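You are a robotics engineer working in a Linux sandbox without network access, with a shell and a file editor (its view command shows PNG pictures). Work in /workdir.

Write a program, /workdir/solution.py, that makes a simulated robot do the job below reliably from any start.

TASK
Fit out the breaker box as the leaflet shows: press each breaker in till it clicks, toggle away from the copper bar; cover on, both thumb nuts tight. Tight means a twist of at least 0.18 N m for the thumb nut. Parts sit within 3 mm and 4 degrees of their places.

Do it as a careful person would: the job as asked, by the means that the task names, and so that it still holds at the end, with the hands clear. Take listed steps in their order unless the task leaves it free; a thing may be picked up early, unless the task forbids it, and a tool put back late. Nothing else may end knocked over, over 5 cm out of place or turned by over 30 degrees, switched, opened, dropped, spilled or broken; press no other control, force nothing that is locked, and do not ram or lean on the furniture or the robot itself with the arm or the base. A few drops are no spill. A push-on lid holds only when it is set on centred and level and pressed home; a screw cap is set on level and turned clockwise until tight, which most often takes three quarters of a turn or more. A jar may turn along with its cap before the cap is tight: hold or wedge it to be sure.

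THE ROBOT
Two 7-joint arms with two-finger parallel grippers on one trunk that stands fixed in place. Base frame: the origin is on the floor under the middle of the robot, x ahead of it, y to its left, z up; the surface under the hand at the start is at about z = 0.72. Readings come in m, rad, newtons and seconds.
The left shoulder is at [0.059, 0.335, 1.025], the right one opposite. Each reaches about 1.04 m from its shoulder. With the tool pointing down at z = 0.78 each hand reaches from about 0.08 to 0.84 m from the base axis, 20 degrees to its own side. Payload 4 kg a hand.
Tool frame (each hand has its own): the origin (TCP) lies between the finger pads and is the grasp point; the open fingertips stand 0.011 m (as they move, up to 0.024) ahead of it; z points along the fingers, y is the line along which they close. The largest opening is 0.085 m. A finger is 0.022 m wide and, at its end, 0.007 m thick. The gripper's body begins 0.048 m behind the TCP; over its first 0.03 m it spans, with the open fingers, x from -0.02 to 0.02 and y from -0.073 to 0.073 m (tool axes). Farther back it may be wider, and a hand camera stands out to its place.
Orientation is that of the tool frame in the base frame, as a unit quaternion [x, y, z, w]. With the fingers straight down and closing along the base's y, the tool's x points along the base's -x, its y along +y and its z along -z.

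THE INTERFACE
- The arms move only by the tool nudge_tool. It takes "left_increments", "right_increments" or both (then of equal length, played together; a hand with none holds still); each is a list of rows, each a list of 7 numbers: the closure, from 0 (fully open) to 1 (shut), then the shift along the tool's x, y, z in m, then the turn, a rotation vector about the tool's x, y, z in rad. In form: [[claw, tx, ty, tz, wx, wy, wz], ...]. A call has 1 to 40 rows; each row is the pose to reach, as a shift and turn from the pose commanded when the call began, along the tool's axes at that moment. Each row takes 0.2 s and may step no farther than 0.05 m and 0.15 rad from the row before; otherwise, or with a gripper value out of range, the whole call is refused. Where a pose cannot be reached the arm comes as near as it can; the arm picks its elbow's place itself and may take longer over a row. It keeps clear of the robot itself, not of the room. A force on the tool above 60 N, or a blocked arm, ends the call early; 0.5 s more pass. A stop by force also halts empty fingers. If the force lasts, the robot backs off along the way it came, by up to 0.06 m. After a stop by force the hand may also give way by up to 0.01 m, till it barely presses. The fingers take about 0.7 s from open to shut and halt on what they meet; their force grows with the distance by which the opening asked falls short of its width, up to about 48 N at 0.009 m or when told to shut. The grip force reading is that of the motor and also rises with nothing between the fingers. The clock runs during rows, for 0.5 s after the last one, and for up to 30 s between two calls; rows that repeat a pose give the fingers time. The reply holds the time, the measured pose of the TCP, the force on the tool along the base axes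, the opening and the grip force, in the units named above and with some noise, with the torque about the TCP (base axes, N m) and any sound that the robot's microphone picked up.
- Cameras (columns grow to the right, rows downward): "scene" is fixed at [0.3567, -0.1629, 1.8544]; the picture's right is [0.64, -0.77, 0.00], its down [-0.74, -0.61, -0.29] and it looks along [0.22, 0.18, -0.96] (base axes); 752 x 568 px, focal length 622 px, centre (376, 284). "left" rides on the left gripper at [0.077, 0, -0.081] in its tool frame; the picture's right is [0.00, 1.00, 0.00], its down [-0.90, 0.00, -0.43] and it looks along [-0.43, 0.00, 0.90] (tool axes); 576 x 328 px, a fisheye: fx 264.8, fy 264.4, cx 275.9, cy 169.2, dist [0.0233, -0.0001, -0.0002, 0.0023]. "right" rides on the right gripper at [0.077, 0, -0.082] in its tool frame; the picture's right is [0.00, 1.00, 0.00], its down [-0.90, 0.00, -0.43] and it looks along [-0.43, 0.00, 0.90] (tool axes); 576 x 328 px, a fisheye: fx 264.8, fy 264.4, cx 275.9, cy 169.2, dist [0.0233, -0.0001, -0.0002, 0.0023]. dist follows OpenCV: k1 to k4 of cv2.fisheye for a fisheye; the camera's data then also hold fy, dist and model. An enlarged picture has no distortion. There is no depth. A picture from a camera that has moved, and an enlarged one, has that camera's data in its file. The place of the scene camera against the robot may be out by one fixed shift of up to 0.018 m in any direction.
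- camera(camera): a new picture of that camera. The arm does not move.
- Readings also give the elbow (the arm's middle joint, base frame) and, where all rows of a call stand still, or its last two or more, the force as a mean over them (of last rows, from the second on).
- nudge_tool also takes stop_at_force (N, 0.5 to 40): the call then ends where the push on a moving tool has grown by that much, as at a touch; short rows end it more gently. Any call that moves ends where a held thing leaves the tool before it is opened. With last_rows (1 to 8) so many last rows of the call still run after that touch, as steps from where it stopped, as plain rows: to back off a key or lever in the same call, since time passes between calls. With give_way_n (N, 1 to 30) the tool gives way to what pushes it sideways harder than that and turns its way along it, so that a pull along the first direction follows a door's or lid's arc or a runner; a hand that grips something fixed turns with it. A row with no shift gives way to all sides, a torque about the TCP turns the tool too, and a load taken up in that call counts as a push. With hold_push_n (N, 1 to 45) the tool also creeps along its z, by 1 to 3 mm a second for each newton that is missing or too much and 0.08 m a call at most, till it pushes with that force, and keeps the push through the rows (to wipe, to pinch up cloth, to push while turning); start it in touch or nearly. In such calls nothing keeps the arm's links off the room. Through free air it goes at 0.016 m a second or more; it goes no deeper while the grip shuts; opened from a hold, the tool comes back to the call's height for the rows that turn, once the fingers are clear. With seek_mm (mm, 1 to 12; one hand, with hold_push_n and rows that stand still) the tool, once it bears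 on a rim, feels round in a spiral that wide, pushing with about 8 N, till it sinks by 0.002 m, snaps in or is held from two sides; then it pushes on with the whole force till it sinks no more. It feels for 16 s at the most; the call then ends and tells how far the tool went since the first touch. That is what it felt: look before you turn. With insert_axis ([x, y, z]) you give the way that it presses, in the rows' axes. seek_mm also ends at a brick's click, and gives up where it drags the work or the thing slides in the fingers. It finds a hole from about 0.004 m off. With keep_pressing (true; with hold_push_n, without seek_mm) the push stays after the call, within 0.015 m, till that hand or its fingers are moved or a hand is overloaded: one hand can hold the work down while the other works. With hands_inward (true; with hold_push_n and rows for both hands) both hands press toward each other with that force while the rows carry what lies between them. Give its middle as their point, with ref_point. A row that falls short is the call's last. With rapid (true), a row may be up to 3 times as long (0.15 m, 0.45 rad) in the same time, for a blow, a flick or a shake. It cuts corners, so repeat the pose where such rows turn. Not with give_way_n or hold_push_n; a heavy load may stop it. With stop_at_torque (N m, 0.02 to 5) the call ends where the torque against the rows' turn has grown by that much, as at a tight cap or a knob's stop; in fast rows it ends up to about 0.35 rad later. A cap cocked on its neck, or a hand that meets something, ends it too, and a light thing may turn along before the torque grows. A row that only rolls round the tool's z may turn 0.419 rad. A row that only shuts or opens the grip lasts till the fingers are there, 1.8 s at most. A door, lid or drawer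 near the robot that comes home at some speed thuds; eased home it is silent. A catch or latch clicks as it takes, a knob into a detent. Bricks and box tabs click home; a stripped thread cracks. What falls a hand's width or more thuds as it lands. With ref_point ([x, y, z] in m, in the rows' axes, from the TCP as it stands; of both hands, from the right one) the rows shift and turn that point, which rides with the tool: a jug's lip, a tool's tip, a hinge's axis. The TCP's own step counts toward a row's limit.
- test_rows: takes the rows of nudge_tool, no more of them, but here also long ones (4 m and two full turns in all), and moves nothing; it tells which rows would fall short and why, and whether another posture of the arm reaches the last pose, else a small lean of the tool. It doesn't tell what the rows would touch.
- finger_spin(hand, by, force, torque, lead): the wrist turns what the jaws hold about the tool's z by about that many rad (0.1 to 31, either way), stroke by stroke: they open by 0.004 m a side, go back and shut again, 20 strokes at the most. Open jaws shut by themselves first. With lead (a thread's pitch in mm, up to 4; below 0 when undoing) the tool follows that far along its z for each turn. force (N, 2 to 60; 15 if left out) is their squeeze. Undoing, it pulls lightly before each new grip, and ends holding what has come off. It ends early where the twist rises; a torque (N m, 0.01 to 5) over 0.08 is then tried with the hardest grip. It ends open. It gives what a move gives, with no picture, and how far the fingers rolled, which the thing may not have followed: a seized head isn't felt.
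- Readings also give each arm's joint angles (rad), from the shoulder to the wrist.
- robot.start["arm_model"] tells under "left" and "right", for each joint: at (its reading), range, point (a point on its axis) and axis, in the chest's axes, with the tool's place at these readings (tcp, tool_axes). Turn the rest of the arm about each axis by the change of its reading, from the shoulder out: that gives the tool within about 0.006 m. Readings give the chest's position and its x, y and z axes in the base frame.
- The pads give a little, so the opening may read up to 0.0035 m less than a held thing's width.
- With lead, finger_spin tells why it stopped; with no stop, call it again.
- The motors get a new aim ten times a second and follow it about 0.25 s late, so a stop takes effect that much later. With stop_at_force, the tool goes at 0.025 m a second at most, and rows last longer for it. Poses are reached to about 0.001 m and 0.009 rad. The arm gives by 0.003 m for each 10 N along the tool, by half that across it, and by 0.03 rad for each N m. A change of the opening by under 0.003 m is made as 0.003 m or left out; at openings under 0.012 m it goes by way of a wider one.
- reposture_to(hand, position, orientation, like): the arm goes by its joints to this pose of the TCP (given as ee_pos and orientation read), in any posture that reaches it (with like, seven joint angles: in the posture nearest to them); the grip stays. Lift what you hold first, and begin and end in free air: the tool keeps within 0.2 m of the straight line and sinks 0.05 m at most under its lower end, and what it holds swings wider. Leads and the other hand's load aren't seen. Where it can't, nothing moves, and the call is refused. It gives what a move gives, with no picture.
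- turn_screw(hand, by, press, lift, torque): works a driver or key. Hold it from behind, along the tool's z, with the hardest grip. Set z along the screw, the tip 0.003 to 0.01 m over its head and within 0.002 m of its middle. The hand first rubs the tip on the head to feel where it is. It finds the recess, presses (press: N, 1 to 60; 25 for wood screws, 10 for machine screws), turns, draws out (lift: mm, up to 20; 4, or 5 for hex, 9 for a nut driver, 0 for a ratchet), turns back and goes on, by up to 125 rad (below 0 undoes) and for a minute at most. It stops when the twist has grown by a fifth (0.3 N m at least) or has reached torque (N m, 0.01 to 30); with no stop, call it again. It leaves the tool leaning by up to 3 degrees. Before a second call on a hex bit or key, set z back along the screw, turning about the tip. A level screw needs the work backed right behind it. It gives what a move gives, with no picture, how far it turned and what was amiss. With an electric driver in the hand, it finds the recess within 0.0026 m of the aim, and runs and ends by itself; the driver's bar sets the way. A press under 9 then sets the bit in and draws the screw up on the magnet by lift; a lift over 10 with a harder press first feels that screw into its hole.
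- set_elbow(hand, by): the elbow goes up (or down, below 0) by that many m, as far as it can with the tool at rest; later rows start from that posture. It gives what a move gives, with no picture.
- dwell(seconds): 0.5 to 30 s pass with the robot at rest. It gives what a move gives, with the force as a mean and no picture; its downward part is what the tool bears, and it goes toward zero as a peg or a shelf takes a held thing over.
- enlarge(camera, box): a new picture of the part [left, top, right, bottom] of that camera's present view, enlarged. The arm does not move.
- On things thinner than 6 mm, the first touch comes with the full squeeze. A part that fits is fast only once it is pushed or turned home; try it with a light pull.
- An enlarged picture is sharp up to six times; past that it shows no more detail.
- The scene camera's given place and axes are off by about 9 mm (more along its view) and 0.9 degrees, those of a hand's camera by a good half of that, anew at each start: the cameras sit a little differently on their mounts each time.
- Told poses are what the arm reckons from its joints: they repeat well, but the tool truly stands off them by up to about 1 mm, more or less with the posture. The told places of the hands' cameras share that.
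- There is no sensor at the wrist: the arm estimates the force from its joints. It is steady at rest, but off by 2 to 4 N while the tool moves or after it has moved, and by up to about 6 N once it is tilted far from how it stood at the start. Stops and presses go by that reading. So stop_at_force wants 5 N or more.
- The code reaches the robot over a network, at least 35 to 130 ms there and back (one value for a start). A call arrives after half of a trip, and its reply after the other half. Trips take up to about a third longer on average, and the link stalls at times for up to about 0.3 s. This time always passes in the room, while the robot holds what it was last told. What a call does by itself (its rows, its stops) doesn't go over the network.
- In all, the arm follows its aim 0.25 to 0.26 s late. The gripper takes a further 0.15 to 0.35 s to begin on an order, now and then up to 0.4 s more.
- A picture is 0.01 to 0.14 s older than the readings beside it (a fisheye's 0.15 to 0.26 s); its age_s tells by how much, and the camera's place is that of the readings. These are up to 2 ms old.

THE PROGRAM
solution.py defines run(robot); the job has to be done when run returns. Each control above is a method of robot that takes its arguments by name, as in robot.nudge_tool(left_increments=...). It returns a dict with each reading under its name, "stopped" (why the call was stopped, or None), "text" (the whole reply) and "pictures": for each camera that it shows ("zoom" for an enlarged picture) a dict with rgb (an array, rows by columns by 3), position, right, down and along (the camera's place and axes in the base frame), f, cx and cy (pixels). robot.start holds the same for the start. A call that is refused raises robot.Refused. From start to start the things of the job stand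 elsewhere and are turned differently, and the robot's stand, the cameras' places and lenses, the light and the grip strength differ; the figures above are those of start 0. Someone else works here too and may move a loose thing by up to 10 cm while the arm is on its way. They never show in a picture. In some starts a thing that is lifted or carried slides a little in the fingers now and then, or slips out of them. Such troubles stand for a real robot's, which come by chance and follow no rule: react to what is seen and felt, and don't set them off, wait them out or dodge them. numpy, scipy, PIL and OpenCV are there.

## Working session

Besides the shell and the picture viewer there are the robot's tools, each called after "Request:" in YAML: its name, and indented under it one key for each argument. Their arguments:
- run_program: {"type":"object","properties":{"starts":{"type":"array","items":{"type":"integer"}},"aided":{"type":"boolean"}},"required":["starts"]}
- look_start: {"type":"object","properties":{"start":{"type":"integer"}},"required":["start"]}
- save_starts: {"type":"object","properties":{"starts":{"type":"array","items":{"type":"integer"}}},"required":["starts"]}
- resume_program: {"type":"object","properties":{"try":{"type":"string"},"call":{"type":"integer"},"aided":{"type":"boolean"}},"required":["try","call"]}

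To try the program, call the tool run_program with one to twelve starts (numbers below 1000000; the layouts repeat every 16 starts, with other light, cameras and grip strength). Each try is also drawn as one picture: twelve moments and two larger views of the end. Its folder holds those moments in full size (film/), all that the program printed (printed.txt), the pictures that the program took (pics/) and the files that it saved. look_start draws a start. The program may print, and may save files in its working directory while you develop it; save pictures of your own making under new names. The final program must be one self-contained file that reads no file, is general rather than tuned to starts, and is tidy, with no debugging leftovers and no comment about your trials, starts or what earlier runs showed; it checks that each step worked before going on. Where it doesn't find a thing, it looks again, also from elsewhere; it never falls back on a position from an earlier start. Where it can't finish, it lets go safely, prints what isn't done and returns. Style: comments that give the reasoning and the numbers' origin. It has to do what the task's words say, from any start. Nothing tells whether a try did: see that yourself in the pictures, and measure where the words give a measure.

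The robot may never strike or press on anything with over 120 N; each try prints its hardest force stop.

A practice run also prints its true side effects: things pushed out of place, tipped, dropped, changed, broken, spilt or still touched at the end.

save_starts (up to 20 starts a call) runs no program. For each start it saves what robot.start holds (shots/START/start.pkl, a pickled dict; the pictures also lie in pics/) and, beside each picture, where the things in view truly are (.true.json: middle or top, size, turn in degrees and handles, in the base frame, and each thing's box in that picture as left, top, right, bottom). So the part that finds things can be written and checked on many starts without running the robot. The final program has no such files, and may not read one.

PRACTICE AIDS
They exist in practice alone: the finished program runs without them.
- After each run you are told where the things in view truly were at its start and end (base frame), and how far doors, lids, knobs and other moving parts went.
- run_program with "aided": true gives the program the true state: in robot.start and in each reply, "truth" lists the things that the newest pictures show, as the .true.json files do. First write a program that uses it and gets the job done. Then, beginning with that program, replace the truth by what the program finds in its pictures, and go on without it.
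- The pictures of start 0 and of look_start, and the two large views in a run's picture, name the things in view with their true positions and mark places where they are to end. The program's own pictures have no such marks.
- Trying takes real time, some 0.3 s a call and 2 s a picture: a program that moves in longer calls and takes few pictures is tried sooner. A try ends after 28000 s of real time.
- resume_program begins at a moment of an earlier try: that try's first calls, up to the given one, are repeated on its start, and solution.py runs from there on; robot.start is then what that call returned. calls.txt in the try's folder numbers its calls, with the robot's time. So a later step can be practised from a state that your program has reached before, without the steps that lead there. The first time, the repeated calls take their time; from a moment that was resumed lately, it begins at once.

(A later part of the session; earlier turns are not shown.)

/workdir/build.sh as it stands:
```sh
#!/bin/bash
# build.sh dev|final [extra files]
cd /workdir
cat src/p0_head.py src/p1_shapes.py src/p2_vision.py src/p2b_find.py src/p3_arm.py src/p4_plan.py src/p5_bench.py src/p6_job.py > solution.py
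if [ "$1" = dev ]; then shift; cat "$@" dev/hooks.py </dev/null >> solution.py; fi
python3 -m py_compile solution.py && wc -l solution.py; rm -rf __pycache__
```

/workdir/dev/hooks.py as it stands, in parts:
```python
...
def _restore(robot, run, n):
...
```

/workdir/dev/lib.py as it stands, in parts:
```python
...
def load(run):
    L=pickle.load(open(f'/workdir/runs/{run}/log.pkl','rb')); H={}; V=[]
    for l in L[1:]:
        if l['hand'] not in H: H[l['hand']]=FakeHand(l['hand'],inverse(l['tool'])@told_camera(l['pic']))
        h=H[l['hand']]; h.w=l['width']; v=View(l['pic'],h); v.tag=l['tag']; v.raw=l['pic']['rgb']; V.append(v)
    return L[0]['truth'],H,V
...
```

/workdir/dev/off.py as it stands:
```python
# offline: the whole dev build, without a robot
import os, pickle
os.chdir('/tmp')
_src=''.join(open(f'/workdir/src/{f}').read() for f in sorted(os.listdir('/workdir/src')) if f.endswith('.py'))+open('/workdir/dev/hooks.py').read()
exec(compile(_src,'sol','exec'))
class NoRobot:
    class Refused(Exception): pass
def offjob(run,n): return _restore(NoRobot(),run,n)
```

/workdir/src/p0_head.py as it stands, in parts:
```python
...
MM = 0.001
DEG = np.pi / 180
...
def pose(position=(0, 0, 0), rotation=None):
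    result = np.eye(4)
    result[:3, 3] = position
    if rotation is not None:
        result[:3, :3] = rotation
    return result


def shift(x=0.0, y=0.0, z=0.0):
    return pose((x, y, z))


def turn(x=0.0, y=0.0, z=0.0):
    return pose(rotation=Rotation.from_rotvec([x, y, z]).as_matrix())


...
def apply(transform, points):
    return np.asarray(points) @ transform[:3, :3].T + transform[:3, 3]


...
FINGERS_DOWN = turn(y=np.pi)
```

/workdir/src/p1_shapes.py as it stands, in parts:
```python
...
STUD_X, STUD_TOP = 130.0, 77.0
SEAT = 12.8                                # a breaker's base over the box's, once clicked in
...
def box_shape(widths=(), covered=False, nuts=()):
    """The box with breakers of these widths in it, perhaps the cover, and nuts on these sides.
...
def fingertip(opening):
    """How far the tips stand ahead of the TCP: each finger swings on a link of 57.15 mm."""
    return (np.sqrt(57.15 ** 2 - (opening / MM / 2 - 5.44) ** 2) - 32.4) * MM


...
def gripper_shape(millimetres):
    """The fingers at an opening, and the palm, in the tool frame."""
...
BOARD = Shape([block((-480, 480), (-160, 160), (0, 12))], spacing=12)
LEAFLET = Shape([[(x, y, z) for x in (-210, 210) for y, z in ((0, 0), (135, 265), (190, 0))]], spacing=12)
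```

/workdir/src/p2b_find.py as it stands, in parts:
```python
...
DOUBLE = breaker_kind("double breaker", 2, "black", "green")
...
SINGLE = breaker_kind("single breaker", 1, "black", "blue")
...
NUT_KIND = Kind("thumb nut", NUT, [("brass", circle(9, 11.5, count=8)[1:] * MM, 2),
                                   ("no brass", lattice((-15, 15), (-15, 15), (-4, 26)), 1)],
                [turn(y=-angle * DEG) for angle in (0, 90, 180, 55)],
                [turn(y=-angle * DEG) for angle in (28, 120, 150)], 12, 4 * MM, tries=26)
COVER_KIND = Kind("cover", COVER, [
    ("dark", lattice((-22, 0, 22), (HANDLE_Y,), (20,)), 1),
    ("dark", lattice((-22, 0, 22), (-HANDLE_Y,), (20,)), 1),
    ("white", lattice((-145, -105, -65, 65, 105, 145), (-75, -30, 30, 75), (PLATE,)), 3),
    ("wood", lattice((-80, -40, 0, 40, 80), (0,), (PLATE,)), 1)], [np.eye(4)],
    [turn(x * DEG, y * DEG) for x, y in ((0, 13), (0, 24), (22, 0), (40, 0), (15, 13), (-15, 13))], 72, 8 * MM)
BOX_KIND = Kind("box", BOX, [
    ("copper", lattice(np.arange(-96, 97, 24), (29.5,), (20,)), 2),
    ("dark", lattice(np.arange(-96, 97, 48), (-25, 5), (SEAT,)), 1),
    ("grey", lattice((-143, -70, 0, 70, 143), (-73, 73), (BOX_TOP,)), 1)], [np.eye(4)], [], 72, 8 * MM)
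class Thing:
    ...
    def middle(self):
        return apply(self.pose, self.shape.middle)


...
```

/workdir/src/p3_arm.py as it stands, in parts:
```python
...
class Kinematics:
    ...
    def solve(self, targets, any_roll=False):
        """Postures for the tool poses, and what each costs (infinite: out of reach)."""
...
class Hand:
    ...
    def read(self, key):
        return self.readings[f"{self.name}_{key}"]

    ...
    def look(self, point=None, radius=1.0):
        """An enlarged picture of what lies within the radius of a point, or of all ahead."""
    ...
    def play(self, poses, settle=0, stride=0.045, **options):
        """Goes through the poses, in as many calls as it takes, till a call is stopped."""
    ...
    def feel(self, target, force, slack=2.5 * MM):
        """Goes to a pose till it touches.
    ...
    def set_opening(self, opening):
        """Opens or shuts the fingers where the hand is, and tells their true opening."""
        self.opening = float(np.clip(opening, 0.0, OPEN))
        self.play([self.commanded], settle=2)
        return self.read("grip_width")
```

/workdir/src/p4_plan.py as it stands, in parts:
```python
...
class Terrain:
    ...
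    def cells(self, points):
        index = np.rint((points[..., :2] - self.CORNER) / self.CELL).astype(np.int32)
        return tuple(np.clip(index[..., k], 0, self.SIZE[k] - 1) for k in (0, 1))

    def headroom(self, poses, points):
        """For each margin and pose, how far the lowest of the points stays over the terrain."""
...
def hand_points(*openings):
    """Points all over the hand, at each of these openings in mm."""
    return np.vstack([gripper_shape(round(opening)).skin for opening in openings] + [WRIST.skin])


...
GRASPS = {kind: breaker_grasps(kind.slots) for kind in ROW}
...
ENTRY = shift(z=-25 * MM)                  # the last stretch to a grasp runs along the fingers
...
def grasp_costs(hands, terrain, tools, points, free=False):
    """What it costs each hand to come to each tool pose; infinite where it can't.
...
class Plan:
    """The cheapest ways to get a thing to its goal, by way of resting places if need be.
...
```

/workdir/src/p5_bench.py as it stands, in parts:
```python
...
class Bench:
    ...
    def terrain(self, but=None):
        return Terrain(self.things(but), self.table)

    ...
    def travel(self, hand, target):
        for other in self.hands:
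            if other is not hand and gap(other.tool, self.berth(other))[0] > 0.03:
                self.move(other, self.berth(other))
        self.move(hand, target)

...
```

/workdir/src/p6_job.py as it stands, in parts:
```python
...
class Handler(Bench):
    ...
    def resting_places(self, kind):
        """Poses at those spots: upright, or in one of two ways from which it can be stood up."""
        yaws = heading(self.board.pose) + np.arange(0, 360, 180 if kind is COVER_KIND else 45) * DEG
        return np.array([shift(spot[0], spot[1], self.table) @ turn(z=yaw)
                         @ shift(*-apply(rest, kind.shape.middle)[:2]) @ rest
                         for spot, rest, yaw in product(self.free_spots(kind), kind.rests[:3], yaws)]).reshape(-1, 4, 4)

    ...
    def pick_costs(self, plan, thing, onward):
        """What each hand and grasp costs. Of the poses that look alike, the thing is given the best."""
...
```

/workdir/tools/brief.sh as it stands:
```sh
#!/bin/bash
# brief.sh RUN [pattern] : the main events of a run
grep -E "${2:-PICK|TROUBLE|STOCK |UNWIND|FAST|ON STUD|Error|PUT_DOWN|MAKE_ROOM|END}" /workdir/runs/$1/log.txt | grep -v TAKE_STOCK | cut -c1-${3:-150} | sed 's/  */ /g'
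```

```bash
cd /workdir && ls shots/0 shots/0/pics; python3 -c "
import json
d=json.load(open('shots/8/pics/000_scene.true.json')) if __import__('os').path.exists('shots/8/pics/000_scene.true.json') else None
print(json.dumps(d)[:2500])"; tools/brief.sh 022_start41 "PICK|TROUBLE|STOCK " 170 | head -40
```

```text
shots/0:
pics
start.pkl

shots/0/pics:
000_left.json
000_left.png
000_left.true.json
000_right.json
000_right.png
000_right.true.json
000_scene.json
000_scene.png
000_scene.true.json
{"time_s": 0.0, "things": [{"name": "breaker cover", "centre": [0.595, -0.31, 0.753], "size": [0.306, 0.166, 0.027], "yaw": -90.0, "tilt": 0, "foot_top_z": [0.74, 0.767], "box": [500, 358, 659, 499]}, {"name": "double breaker", "centre": [0.748, 0.414, 0.757], "size": [0.05, 0.074, 0.075], "yaw": 44.0, "tilt": 90, "foot_top_z": [0.732, 0.782], "box": [239, 165, 282, 210]}, {"name": "ground-fault breaker", "centre": [0.743, 0.333, 0.744], "size": [0.025, 0.074, 0.075], "yaw": -42.0, "tilt": 90, "foot_top_z": [0.732, 0.757], "box": [278, 189, 320, 231]}, {"name": "single breaker", "centre": [0.731, 0.094, 0.744], "size": [0.025, 0.074, 0.075], "yaw": 179.0, "tilt": 90, "foot_top_z": [0.732, 0.757], "box": [373, 245, 418, 286]}, {"name": "single breaker", "centre": [0.462, 0.302, 0.741], "size": [0.025, 0.074, 0.075], "yaw": -180.0, "tilt": 91, "foot_top_z": [0.719, 0.762], "box": [217, 316, 261, 362]}, {"name": "ground-fault breaker", "centre": [0.736, 0.19, 0.744], "size": [0.025, 0.074, 0.075], "yaw": 137.0, "tilt": 90, "foot_top_z": [0.732, 0.757], "box": [332, 222, 374, 264]}, {"name": "single breaker", "centre": [0.639, 0.446, 0.744], "size": [0.025, 0.074, 0.075], "yaw": -25.0, "tilt": 90, "foot_top_z": [0.732, 0.757], "box": [209, 207, 248, 246]}, {"name": "single breaker", "centre":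 [0.737, -0.02, 0.744], "size": [0.025, 0.074, 0.075], "yaw": -135.0, "tilt": 90, "foot_top_z": [0.732, 0.757], "box": [432, 268, 476, 309]}, {"name": "thumb nut", "centre": [0.793, -0.318, 0.74], "size": [0.026, 0.026, 0.017], "yaw": 94.0, "tilt": 0, "foot_top_z": [0.732, 0.749], "box": [599, 320, 615, 335]}, {"name": "thumb nut", "centre": [0.721, -0.24, 0.74], "size": [0.026, 0.026, 0.017], "yaw": -15.0, "tilt": 0, "foot_top_z": [0.732, 0.749], "box": [547, 335, 562, 350]}, {"name": "breaker box", "centre": [0.595, 0.03, 0.771], "size": [0.3, 0.16, 0.078], "yaw": -90.0, "tilt": 0, "foot_top_z": [0.732, 0.809], "box": [305, 260, 469, 396]}, {"name": "breaker box kit board", "centre": [0.64, -0.01, 0.73], "size": [0.96, 0.32, 0.02], "yaw": -90.0, "tilt": 0, "foot_top_z": [0.72, 0.74], "box": [171, 167, 693, 524]}]}
 59.7 STOCK {'fallen': False} [('dou', [582, 360, 757], 90), ('gro', [750, 596, 741], 96), ('gro', [750, 149, 745], 90), ('sin', [749, 479, 745], 90), ('sin', [724, 377
 59.7 PICK left double breaker [581.5 359.7 757.5] tilt 90 width 40 final False fwd [-1. -0. -0.] tooltilt 0
 103.7 PICK right double breaker [384.5 -89. 744.7] tilt 90 width 40 final False fwd [-0.8 -0. -0.6] tooltilt 35
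 139.8 PICK left double breaker [384.5 31. 757.1] tilt 0 width 40 final True fwd [ 0. 0. -1.] tooltilt 0
 179.8 PICK left ground-fault breaker [749.6 595.8 741.4] tilt 96 width 40 final False fwd [-0.8 -0. -0.6] tooltilt 42
 218.8 PICK left ground-fault breaker [384.5 -29. 757.1] tilt 0 width 40 final True fwd [ 0. 0. -1.] tooltilt 0
 256.9 PICK left single breaker [520.2 464.2 744.2] tilt 90 width 40 final False fwd [-0.8 -0. -0.6] tooltilt 35
 287.2 PICK left single breaker [384.5 -29. 757.1] tilt 0 width 40 final True fwd [ 0. 0. -1.] tooltilt 0
 326.5 PICK left single breaker [608.9 449.6 744.7] tilt 90 width 74 final False fwd [-0.6 -0. -0.8] tooltilt 55
 341.7 TROUBLE in pick ('the fingers met something on their way to the single breaker',) [608.6 449.6 743.7]
 353.6 STOCK [('gro', [750, 149, 745], 90), ('sin', [750, 479, 744], 90), ('sin', [724, 376, 744], 90), ('sin', [609, 449, 745], 90), ('cov', [595, -210, 753], 0), ('th
 353.6 PICK left single breaker [609.1 449. 744.6] tilt 90 width 40 final False fwd [-0.8 -0. -0.6] tooltilt 35
 390.2 PICK left single breaker [384.5 -29. 757.1] tilt 0 width 40 final True fwd [ 0. 0. -1.] tooltilt 0
 428.5 PICK left ground-fault breaker [750.5 149.1 745.3] tilt 90 width 74 final False fwd [-0.9 -0. -0.3] tooltilt 20
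 457.3 PICK right ground-fault breaker [ 384.4 -149. 732. ] tilt 90 width 74 final False fwd [-0.8 -0. -0.6] tooltilt 35
 489.5 PICK left ground-fault breaker [384.5 -29. 757.1] tilt 0 width 40 final True fwd [ 0. 0. -1.] tooltilt 0
 530.6 PICK left single breaker [724.4 375.9 744.5] tilt 90 width 74 final False fwd [-1. -0. -0.] tooltilt 0
 558.7 PICK right single breaker [ 384.4 -149. 732. ] tilt 90 width 74 final False fwd [-0.8 -0. -0.6] tooltilt 35
 591.1 PICK left single breaker [384.5 -29. 757.1] tilt 0 width 40 final True fwd [ 0. 0. -1.] tooltilt 0
 633.0 PICK left single breaker [749.6 478.5 743.9] tilt 90 width 40 final False fwd [-1. -0. -0.] tooltilt 0
 661.4 PICK right single breaker [ 384.4 -149. 732. ] tilt 90 width 74 final False fwd [-0.8 -0. -0.6] tooltilt 35
 693.1 PICK left single breaker [384.5 -29. 757.1] tilt 0 width 40 final True fwd [ 0. 0. -1.] tooltilt 0
 739.6 PICK right cover [ 595. -209.6 753. ] tilt 0 width 12 final True fwd [ 0. 0. -1.] tooltilt 0
 768.0 PICK right thumb nut [ 777.5 -296.7 739.5] tilt 0 width 26 final False fwd [ 0. 0.3 -0.9] tooltilt 20
 803.8 PICK left thumb nut [384.5 -89. 728.4] tilt 0 width 26 final True fwd [ 0. 0. -1.] tooltilt 0
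 1084.4 PICK right thumb nut [710.1 -61.3 740.2] tilt 0 width 26 final True fwd [ 0. 0. -1.] tooltilt 0
```

```bash
cd /workdir && cat > /tmp/t18.py <<'E'
import json,numpy as np
import matplotlib; 
E
python3 - <<'E'
import json,numpy as np,cv2
im=np.full((1500,900,3),255,np.uint8)
def P(x,y): return (int((x-0.2)*1000),int(750-y*1000))
rows=[]
for s in range(16):
    d=json.load(open(f'/workdir/shots/{s}/pics/000_scene.true.json'))['things']
    b=[t for t in d if t['name']=='breaker box'][0]['centre']
    o=[]
    for t in d:
        c=t['centre']
        if 'breaker'==t['name'][-7:] or 'nut' in t['name']:
            rows.append((s,t['name'][:3],c[0],c[1],c[0]-b[0],c[1]-b[1],t['yaw'],t['tilt']))
            o.append(f"{t['name'][:1]}({c[0]:.2f},{c[1]:.2f}{'' if t['tilt'] in (90,0) else '|'+str(t['tilt'])})")
    print(s,b[:2],' '.join(o), [t['name'] for t in d if 'leaf' in t['name']])
E
```

```text
0 [0.595, -0.07] d(0.63,0.14) g(0.46,0.21|89) s(0.74,0.37) s(0.48,0.32|79) g(0.77,0.13) s(0.63,0.39|103) s(0.82,0.20|96) t(0.73,-0.38) t(0.74,-0.25) []
1 [0.595, 0.08] d(0.83,0.30|77) g(0.54,0.53|80) s(0.74,0.49) s(0.74,0.29) g(0.68,0.40) s(0.65,0.33) s(0.46,0.26|100) t(0.73,-0.07) t(0.77,-0.21) []
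2 [0.645, -0.07] d(0.75,0.41|97) g(0.59,0.39) s(0.62,0.24) s(0.53,0.26|83) g(0.68,0.28) s(0.76,0.29) s(0.77,0.12) t(0.82,-0.27) t(0.76,-0.33) []
3 [0.595, 0.03] d(0.76,0.47) g(0.63,0.48|95) s(0.53,0.24) s(0.70,0.29) g(0.66,0.23) s(0.55,0.37) s(0.66,0.39) t(0.76,-0.39) t(0.82,-0.35) []
4 [0.595, 0.03] d(0.49,0.42) g(0.79,0.28) s(0.66,0.34) s(0.47,0.19|83) g(0.45,0.29|101) s(0.61,0.43) s(0.78,0.36) t(0.75,0.09) t(0.71,-0.26) ['breaker box leaflet']
5 [0.595, -0.02] d(0.72,0.41) g(0.52,0.29) s(0.46,0.17|77) s(0.62,0.42) g(0.79,0.21) s(0.50,0.36) s(0.69,0.20) t(0.72,-0.16) t(0.80,-0.38) []
6 [0.595, -0.07] d(0.46,0.34|88) g(0.59,0.39|101) s(0.46,0.17|96) s(0.71,0.12) g(0.72,0.04) s(0.71,0.39|101) s(0.79,0.17) t(0.77,-0.48) t(0.72,-0.22) ['breaker box leaflet']
7 [0.645, 0.03] d(0.73,0.47) g(0.68,0.29) s(0.78,0.13) s(0.61,0.48|93) g(0.76,0.38) s(0.56,0.40) s(0.85,0.35) t(0.78,-0.39) t(0.77,-0.34) []
8 [0.595, 0.03] d(0.75,0.41) g(0.74,0.33) s(0.73,0.09) s(0.46,0.30|91) g(0.74,0.19) s(0.64,0.45) s(0.74,-0.02) t(0.79,-0.32) t(0.72,-0.24) []
9 [0.595, 0.13] d(0.58,0.36) g(0.75,0.15) s(0.72,0.38) s(0.61,0.45) g(0.75,0.59|96) s(0.52,0.46) s(0.75,0.48) t(0.78,-0.30) t(0.71,-0.06) []
10 [0.595, -0.07] d(0.72,0.36) g(0.47,0.22|95) s(0.59,0.23) s(0.65,0.39|92) g(0.83,0.20|97) s(0.52,0.34) s(0.60,0.13) t(0.80,-0.39) t(0.72,-0.21) []
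11 [0.595, -0.07] d(0.77,0.34) g(0.60,0.21) s(0.83,0.19|95) s(0.60,0.40|98) g(0.65,0.12) s(0.73,0.23) s(0.73,-0.13) t(0.75,-0.21) t(0.77,-0.43) []
12 [0.595, -0.07] d(0.71,0.39|109) g(0.63,0.16) s(0.79,0.20) s(0.72,0.29) g(0.74,-0.03) s(0.64,0.27) s(0.71,0.18) t(0.74,-0.15) t(0.76,-0.37) ['breaker box leaflet']
13 [0.595, -0.07] d(0.69,0.25) g(0.60,0.19) s(0.63,0.39|96) s(0.66,0.12) g(0.46,0.08|106) s(0.46,0.20|104) s(0.80,0.18) t(0.75,-0.22) t(0.81,-0.39|55) ['breaker box leaflet']
14 [0.595, -0.02] d(0.82,0.27|92) g(0.49,0.26) s(0.68,0.28) s(0.58,0.45|96) g(0.72,-0.04) s(0.56,0.26) s(0.71,0.40) t(0.83,-0.36) t(0.74,-0.15) []
15 [0.595, -0.02] d(0.70,0.39) g(0.49,0.21) s(0.62,0.28) s(0.57,0.40) g(0.77,0.23) s(0.76,0.40) s(0.76,-0.12) t(0.77,-0.43) t(0.78,-0.38) []
```

```bash
cd /workdir && tools/ev.sh 022_start41 326 345; tools/brief.sh 022_start42 "PICK|TROUBLE" 170 | grep -B1 -A1 TROUBLE; cat tools/ev.sh
```

```text
 326.5 FIT_BREAKER 39.9
 326.5 PICK left single [608.9 449.6 744.7] tilt 90 width 74 final False fwd [-0.6 -0. -0.8] tooltilt 55
 335.8 confirm single True 0.9 2 [0.9, 0.87] [-1. -0.3 0.1 -0.1 -0. 0. ]
 339.2 #167 l sf8 p [601.1 465.4 767.1] F [-0.4 0.1 1.1] w 85.3 
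 340.9 #168 l sf8 p [611.2 447.2 752.9] F [-1.2 0.8 1.5] w 85.3 
 341.7 TROUBLE in pick ('the fingers met something on their way to the single',) [608.6 449.6 743.7]
 341.7 FREE_HANDS 42.2
 258.4 PICK left single breaker [591.2 227.8 745.1] tilt 90 width 74 final False fwd [-0.7 -0. -0.7] tooltilt 45
 281.3 TROUBLE in pick ('the fingers met something on their way to the single breaker',) [591.5 226.6 745.1]
 293.3 PICK left single breaker [524.4 340.9 744.5] tilt 90 width 40 final False fwd [-0.8 -0. -0.6] tooltilt 35
#!/bin/bash
# ev.sh run from to : the event log between two robot times
grep -v " pic \|SNAP\|hold_push_n" /workdir/runs/$1/log.txt | awk -v a=$2 -v b=$3 '$1>=a && $1<=b' | sed -e 's/the force on the tool changed by as much as w.*/TOUCH/' -e "s/{'stop_at_force': \([0-9]*\)}/sf\1/" -e 's/nudge_ //' -e 's/  */ /g' -e 's/ground-fault breaker/GF/; s/ breaker//' -e 's/(\(left\|right\) hand)://' | cut -c1-${4:-150}
```

```bash
cd /workdir && ls runs/022_start41; sed -n '166,169p' runs/022_start41/calls.txt | cut -c1-700; tools/ev.sh 022_start42 258 282
```

```text
calls.txt
film
film.png
log.pkl
log.txt
pics
printed.txt
snaps.pkl
solution.py
166 337.2 s nudge_tool
167 339.2 s nudge_tool
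168 340.9 s nudge_tool
169 341.7 s nudge_tool
 258.4 FIT_BREAKER 32.1
 258.4 PICK left single [591.2 227.8 745.1] tilt 90 width 74 final False fwd [-0.7 -0. -0.7] tooltilt 45
 275.0 confirm single True 0.94 2 [0.94, 0.95] [-0.1 -0.1 1.1 0.4 0. -0. ]
 278.7 #132 l sf8 p [589.8 213.2 771.9] F [0.9 0. 2.8] w 85.3 
 280.5 #133 l sf8 p [591.1 231.3 753.4] F [-0.3 -0.2 1.3] w 85.3 
 281.3 TROUBLE in pick ('the fingers met something on their way to the single',) [591.5 226.6 745.1]
 281.3 FREE_HANDS 34.6
```

```bash
cd /workdir && cat > /tmp/t19.py <<'E'
exec(open('/workdir/dev/off.py').read())
import re
for run,t,p,ang in (('022_start41',168,(611.2,447.2,752.9),35),('022_start42',133,(591.1,231.3,753.4),45)):
    L=pickle.load(open(f'/workdir/runs/{run}/log.pkl','rb'))
    e=[e for e in L if e['n']>t][0]
    S=pickle.load(open(f'/workdir/runs/{run}/snaps.pkl','rb')); n=max(k for k in S if k!='start' and k<t)
    job=offjob(run,n)
    P=min((q for nm,q in e['things'] if nm=='single breaker'),key=lambda q:np.linalg.norm(apply(q,SINGLE.shape.middle)*1e3-p))
    for g in GRASPS[SINGLE]:
        T=P@g.tool
        if g.width==74 and np.linalg.norm(T[:3,3]*1e3-p)<5:
            print(run,T[:3,3]*1e3-p,T[:3,2].round(2)*100,job.hands[0].kinematics.solve([T,T@ENTRY]))
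E
python3 /tmp/t19.py
```

```text
022_start41 [-2.   1.3 -1.6] [ 40. -71. -57.] (array([[-0.9,  1.2, -0.5,  1.4, -0.7,  0.9, -0.8],
       [-1. ,  1.2, -0.5,  1.4, -0.7,  0.9, -0.8]]), array([0.3, 0.3]))
022_start41 [-1.6  0.6 -0.8] [ 35. -62. -71.] (array([[-0.9,  1.1, -0.5,  1.5, -0.6,  0.8, -1. ],
       [-0.9,  1.1, -0.4,  1.5, -0.6,  0.8, -1. ]]), array([0.2, 0.2]))
022_start41 [-1.1 -0.3 -0.6] [ 28. -50. -82.] (array([[-0.8,  1. , -0.4,  1.5, -0.4,  0.7, -1.2],
       [-0.8,  1. , -0.4,  1.5, -0.4,  0.8, -1.2]]), array([0.3, 0.2]))
022_start41 [-0.3 -1.7 -1.3] [ 17. -30. -94.] (array([[-0.6,  0.9, -0.3,  1.5, -0.2,  0.7, -1.5],
       [-0.6,  0.9, -0.3,  1.5, -0.2,  0.7, -1.5]]), array([0.2, 0.1]))
022_start41 [ 0.9 -3.9 -3. ] [   0.   -0. -100.] (array([[-0.3,  0.9, -0.1,  1.4,  0.1,  0.8, -2. ],
       [-0.3,  0.9, -0.1,  1.4,  0.1,  0.9, -2. ]]), array([0., 0.]))
022_start41 [-2.   1.3 -1.6] [ 40. -71. -57.] (array([[-0.9,  1.2, -0.5,  1.4, -0.7,  0.9,  2.3],
       [-1. ,  1.2, -0.5,  1.4, -0.7,  0.9,  2.3]]), array([0.3, 0.3]))
022_start41 [-1.6  0.6 -0.8] [ 35. -62. -71.] (array([[-0.9,  1.1, -0.5,  1.5, -0.6,  0.8,  2.1],
       [-0.9,  1.1, -0.4,  1.5, -0.6,  0.8,  2.1]]), array([0.2, 0.2]))
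022_start41 [-1.1 -0.3 -0.6] [ 28. -50. -82.] (array([[-0.8,  1. , -0.4,  1.5, -0.4,  0.7,  1.9],
       [-0.8,  1. , -0.4,  1.5, -0.4,  0.8,  1.9]]), array([0.3, 0.2]))
022_start41 [-0.3 -1.7 -1.3] [ 17. -30. -94.] (array([[-0.6,  0.9, -0.3,  1.5, -0.2,  0.7,  1.6],
       [-0.6,  0.9, -0.3,  1.5, -0.2,  0.7,  1.6]]), array([0.2, 0.1]))
022_start41 [ 0.9 -3.9 -3. ] [   0.   -0. -100.] (array([[-0.3,  0.9, -0.1,  1.4,  0.1,  0.8,  1.2],
       [-0.3,  0.9, -0.1,  1.4,  0.1,  0.9,  1.2]]), array([0., 0.]))
022_start42 [ 0.4 -3.4 -0.8] [  4.  82. -57.] (array([[0.6, 1.3, 0.1, 1.1, 0.7, 1.4, 0.7],
       [0.7, 1.3, 0.1, 1. , 0.7, 1.5, 0.7]]), array([0.3, 0.3]))
022_start42 [ 0.5 -2.6  0. ] [  4.  71. -71.] (array([[0.6, 1.2, 0. , 1.2, 0.7, 1.3, 0.7],
       [0.6, 1.1, 0. , 1.1, 0.7, 1.4, 0.7]]), array([0.1, 0.1]))
022_start42 [ 0.5 -1.6  0.3] [  3.  57. -82.] (array([[ 0.5,  1.1, -0. ,  1.3,  0.6,  1.2,  0.8],
       [ 0.5,  1. , -0.1,  1.3,  0.6,  1.2,  0.8]]), array([0.1, 0.1]))
022_start42 [ 0.6  0.  -0.4] [  2.  34. -94.] (array([[ 0.3,  1. , -0.1,  1.4,  0.5,  1. ,  0.9],
       [ 0.3,  0.9, -0.1,  1.4,  0.5,  1. ,  0.9]]), array([0.1, 0. ]))
022_start42 [ 0.8  2.5 -2.1] [  -0.    0. -100.] (array([[ 0.1,  0.9, -0.2,  1.5,  0.2,  0.8,  1.3],
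       [ 0. ,  0.9, -0.2,  1.5,  0.2,  0.8,  1.3]]), array([0., 0.]))
022_start42 [ 0.4 -3.4 -0.8] [  4.  82. -57.] (array([[ 0.6,  1.3,  0.1,  1.1,  0.7,  1.4, -2.4],
       [ 0.7,  1.3,  0.1,  1. ,  0.7,  1.5, -2.4]]), array([0.3, 0.3]))
022_start42 [ 0.5 -2.6  0. ] [  4.  71. -71.] (array([[ 0.6,  1.2,  0. ,  1.2,  0.7,  1.3, -2.4],
       [ 0.6,  1.1,  0. ,  1.1,  0.7,  1.4, -2.4]]), array([0.1, 0.1]))
022_start42 [ 0.5 -1.6  0.3] [  3.  57. -82.] (array([[ 0.5,  1.1, -0. ,  1.3,  0.6,  1.2, -2.4],
       [ 0.5,  1. , -0.1,  1.3,  0.6,  1.2, -2.4]]), array([0.1, 0.1]))
022_start42 [ 0.6  0.  -0.4] [  2.  34. -94.] (array([[ 0.3,  1. , -0.1,  1.4,  0.5,  1. , -2.2],
       [ 0.3,  0.9, -0.1,  1.4,  0.5,  1. , -2.2]]), array([0.1, 0. ]))
022_start42 [ 0.8  2.5 -2.1] [  -0.    0. -100.] (array([[ 0.1,  0.9, -0.2,  1.5,  0.2,  0.8, -1.9],
       [ 0. ,  0.9, -0.2,  1.5,  0.2,  0.8, -1.9]]), array([0., 0.]))
```

```bash
cd /workdir && cat > dev/cover.py <<'E'
# coverage of the grasp planner over random poses
exec(open('/workdir/dev/off.py').read())
job=offjob('022_start40',387)
def scene(bx,by,widths=()):
    B=shift(bx,by,0.732)@turn(z=-np.pi/2)
    job.box=Thing(BOX_KIND,B,box_shape(widths)); job.board=Thing(None,B@shift(.04,.045,-.012),BOARD)
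    job.fixed=[job.box,job.board,Thing(None,B@shift(.04,.21,-.012),LEAFLET)]; job.table=0.72
    job.loose=[Thing(COVER_KIND,shift(bx,by-0.34,0.74)@turn(z=-np.pi/2))]
def sample(rng,kind,xr,yr,rests,margin=1):
    ter=job.terrain()
    while True:
        r=kind.rests[rng.choice(rests)]
        P=shift(rng.uniform(*xr),rng.uniform(*yr),0)@turn(z=rng.uniform(0,2*np.pi))@shift(*-apply(r,kind.shape.middle)[:2])@r
        c=apply(P,kind.shape.middle); z=float(ter.heights[ter.cells(c)]); 
        if z>0.733: continue
        P=shift(z=z)@P
        if ter.headroom([P],kind.shape.skin)[margin,0]>-1e-3: return Thing(kind,P)
def rate(th,plan):
    c=job.pick_costs(plan,th,np.minimum(plan.onward,25)); h,g=np.unravel_index(c.argmin(),c.shape); return c.min(),plan.grasps[g]
def cover(kind,rests,n=60,seed=0,boxes=((0.595,0.03),(0.645,0.03),(0.645,-0.07)),dx=(0.10,0.19),dy=(-0.17,0.17)):
    out=[]
    for bx,by in boxes:
        rng=np.random.default_rng(seed); scene(bx,by)
        seat=shift(z=SEAT*MM) if kind is not NUT_KIND else shift(-STUD_X*MM,0,STUD_TOP*MM)
        t0=time.time(); plan=Plan(job.hands,job.terrain(),kind,job.box.pose@seat,job.resting_places(kind)); t0=time.time()-t0
        res=[]
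        for _ in range(n):
            th=sample(rng,kind,(bx+dx[0],bx+dx[1]),(by+dy[0],by+dy[1]),rests); res.append((rate(th,plan)[0],th))
        c=np.array([r[0] for r in res]); bad=[(round(t.middle[0]*1e3),round(t.middle[1]*1e3)) for v,t in res if not np.isfinite(v)]
        print(kind.name,bx,by,'plan s %.1f'%t0,'grasps',len(plan.grasps),'inf %.2f'%np.mean(~np.isfinite(c)),'>20 %.2f'%np.mean((c>20)&np.isfinite(c)),'mean %.1f'%c[c<20].mean(),bad[:8],flush=True)
        out.append(res)
    return out
E
cat > /tmp/t20.py <<'E'
exec(open('/workdir/dev/cover.py').read())
cover(SINGLE,[1,2]); cover(DOUBLE,[1,2]); cover(NUT_KIND,[0],n=30)
E
time python3 /tmp/t20.py
```

```text
single breaker 0.595 0.03 plan s 1.8 grasps 82 inf 0.27 >20 0.00 mean 8.9 [(727, 54), (725, -7), (715, 72), (722, 88), (740, 5), (740, 40), (748, 48), (748, 148)]
single breaker 0.645 0.03 plan s 1.7 grasps 82 inf 0.47 >20 0.00 mean 9.2 [(805, 80), (780, 199), (789, 162), (777, 54), (775, -7), (765, 72), (816, -59), (781, -73)]
single breaker 0.645 -0.07 plan s 1.7 grasps 82 inf 0.42 >20 0.00 mean 9.3 [(780, 99), (789, 62), (777, -46), (775, -107), (765, -28), (781, -173), (772, -12), (790, -95)]
double breaker 0.595 0.03 plan s 1.8 grasps 82 inf 0.25 >20 0.00 mean 8.5 [(727, 54), (725, -7), (715, 72), (722, 88), (740, 5), (740, 40), (748, 48), (748, 148)]
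double breaker 0.645 0.03 plan s 1.7 grasps 82 inf 0.45 >20 0.00 mean 8.8 [(805, 80), (789, 162), (777, 54), (775, -7), (765, 72), (816, -59), (781, -73), (772, 88)]
double breaker 0.645 -0.07 plan s 1.8 grasps 82 inf 0.38 >20 0.00 mean 8.9 [(789, 62), (777, -46), (775, -107), (765, -28), (781, -173), (772, -12), (790, -95), (790, -60)]
thumb nut 0.595 0.03 plan s 4.0 grasps 290 inf 0.10 >20 0.00 mean 3.6 [(696, 137), (722, 4), (703, 143)]
thumb nut 0.645 0.03 plan s 4.1 grasps 290 inf 0.27 >20 0.00 mean 4.8 [(746, 137), (761, 153), (772, 4), (756, 88), (753, 143), (767, 158), (775, -89), (754, 74)]
thumb nut 0.645 -0.07 plan s 4.1 grasps 290 inf 0.27 >20 0.00 mean 5.2 [(746, 37), (761, 53), (772, -96), (756, -12), (753, 43), (767, 58), (775, -189), (754, -26)]
real	1m57.934s
user	1m55.958s
sys	0m2.140s
```

```bash
cd /workdir && cat > /tmp/x1.py <<'E'

def _test(robot):
    job = _restore(robot, '022_start40', 387)
    th = [t for t in job.loose if t.kind is SINGLE][0]
    hand = job.hands[1]
    ter = job.terrain(th)
    top = np.r_[th.middle[:2], apply(th.pose, th.shape.corners)[:, 2].max()]
    top[:2] = apply(th.pose, np.array([0, 0, .03]))[:2]
    pts = hand_points(0)
    tools = np.array([shift(*top) @ turn(z=a * DEG) @ turn(y=-l * DEG) @ turn(z=(y - a) * DEG) @ FINGERS_DOWN @ shift(z=-fingertip(0))
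                      for a in range(-90, 91, 30) for l in (0, 10, 20, 30) for y in range(0, 360, 30)])
    tools[:, 2, 3] += [top[2] - apply(t, gripper_shape(0).corners)[:, 2].min() for t in tools]
    c = np.maximum(grasp_costs([hand], ter, tools, pts)[0], grasp_costs([hand], ter, shift(y=-0.12) @ tools, pts)[0])
    tool = tools[c.argmin()]; print(c.min(), np.isfinite(c).sum(), tool[:3, 2] * 100)
    job.travel(hand, shift(z=0.05) @ tool)
    hand.set_opening(0)
    print(hand.feel(shift(z=-0.004) @ tool, 6)['stopped'], (hand.tool - tool)[:3, 3] * 1e3)
    down = (hand.tool[:3, :3].T @ [0, 0, -1]).tolist()
    r = hand.play([hand.commanded], settle=5, hold_push_n=10, insert_axis=down); print(r['text'][:900])
    hand.commanded = hand.tool
    for k in range(3):
        r = hand.play([shift(y=-0.04) @ hand.commanded], stride=0.008, hold_push_n=10, insert_axis=down); print(r['stopped'], hand.tool[:3, 3] * 1e3, hand.read('wrist_force'))
        hand.look()
    hand.commanded = hand.tool
    hand.play([shift(z=0.06) @ hand.commanded])
E
./build.sh dev /tmp/x1.py
```

```text
2037 solution.py
```

Request:
resume_program:
  try: "022_start40"
  call: 387

```text
start 40: the program ran to its end; ended at 842 s after 11 calls; force stops 0; side effects: none; picture: runs/023_start40/film.png
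truly, at the start (base frame, m): breaker cover middle [0.595, -0.31, 0.753], turned -90.0 degrees; double breaker middle [0.748, 0.414, 0.757], turned 44.0 degrees; ground-fault breaker middle [0.743, 0.333, 0.744], turned -42.0 degrees; single breaker middle [0.731, 0.094, 0.744], turned 179.0 degrees; single breaker middle [0.462, 0.302, 0.741], turned -180.0 degrees; ground-fault breaker middle [0.736, 0.19, 0.744], turned 137.0 degrees; single breaker middle [0.639, 0.446, 0.744], turned -25.0 degrees; single breaker middle [0.737, -0.02, 0.744], turned -135.0 degrees; thumb nut middle [0.793, -0.318, 0.74], turned 94.0 degrees; thumb nut middle [0.721, -0.24, 0.74], turned -15.0 degrees; breaker box middle [0.595, 0.03, 0.771], turned -90.0 degrees; breaker box kit board middle [0.64, -0.01, 0.73], turned -90.0 degrees; breaker box leaflet middle [0.903, -0.01, 0.853], turned -90.0 degrees
truly, at the end (base frame, m): breaker cover middle [0.595, -0.31, 0.753], turned -90.0 degrees; double breaker middle [0.595, 0.106, 0.782], turned -90.0 degrees; ground-fault breaker middle [0.595, 0.068, 0.782], turned -90.0 degrees; single breaker middle [0.595, -0.034, 0.782], turned -90.0 degrees; single breaker middle [0.595, 0.043, 0.782], turned -90.0 degrees; ground-fault breaker middle [0.595, -0.008, 0.782], turned -90.0 degrees; single breaker middle [0.595, 0.017, 0.782], turned -90.0 degrees; single breaker middle [0.736, -0.14, 0.744], turned -175.0 degrees; thumb nut middle [0.793, -0.318, 0.74], turned 94.0 degrees; thumb nut middle [0.721, -0.24, 0.74], turned -15.0 degrees; breaker box kit board middle [0.64, -0.01, 0.73], turned -90.0 degrees; breaker box leaflet middle [0.903, -0.01, 0.853], turned -90.0 degrees; breaker box middle [0.595, 0.03, 0.771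], turned -90.0 degrees
0.048102419778747775 129 [ 17.1  29.6 -94. ]
None [-0.7  0.3 -1. ]
time_s: 835.2
left_ee_pos: [0.3801, 0.4698, 1.0205]
left_orientation: [-0.707, 0.707, 0.002, 0.002]
left_wrist_force: [0.2, -0.5, 0.1]
left_mean force: [0.25, -0.45, 0.13]
left_torque: [0.03, 0.21, -0.18]
left_grip_width: 0.0852
left_gripper_force: 0.1
left_joint angles: [-0.784, 0.157, -0.433, 1.791, 0.075, 1.208, 1.901]
left_elbow: [0.1002, 0.379, 1.4409]
right_ee_pos: [0.7281, -0.0321, 0.7829]
right_orientation: [0.951, 0.255, 0.124, -0.122]
right_wrist_force: [-1.2, -1.4, 10.8]
right_mean force: [-0.64, -0.92, 8.93]
right_torque: [0.07, 0.45, 0.29]
right_grip_width: 0.0
right_gripper_force: 33.6
right_joint angles: [0.045, 1.21, -0.775, 0.962, 0.625, 0.892, -0.106]
right_elbow: [0.4521, -0.3191, 1.1781]
right joints allow a turn about the tool's z of: [3.665, -3.316]
chest position: [-0.0004, -0.0001, 1.0248]
chest axes: [[1.0, 0.0, 0.0003], [0.0, 1.0, 0.0], [-0.0003, 0.0, 1.0]]
None [730.2 -72.1 783.3] [2.1, 0.8, 8.6]
None [ 731.5 -110.7  783. ] [2.8, 1.2, 9.9]
None [ 729.9 -151.   783.1] [1.8, 1.1, 9.4]
```

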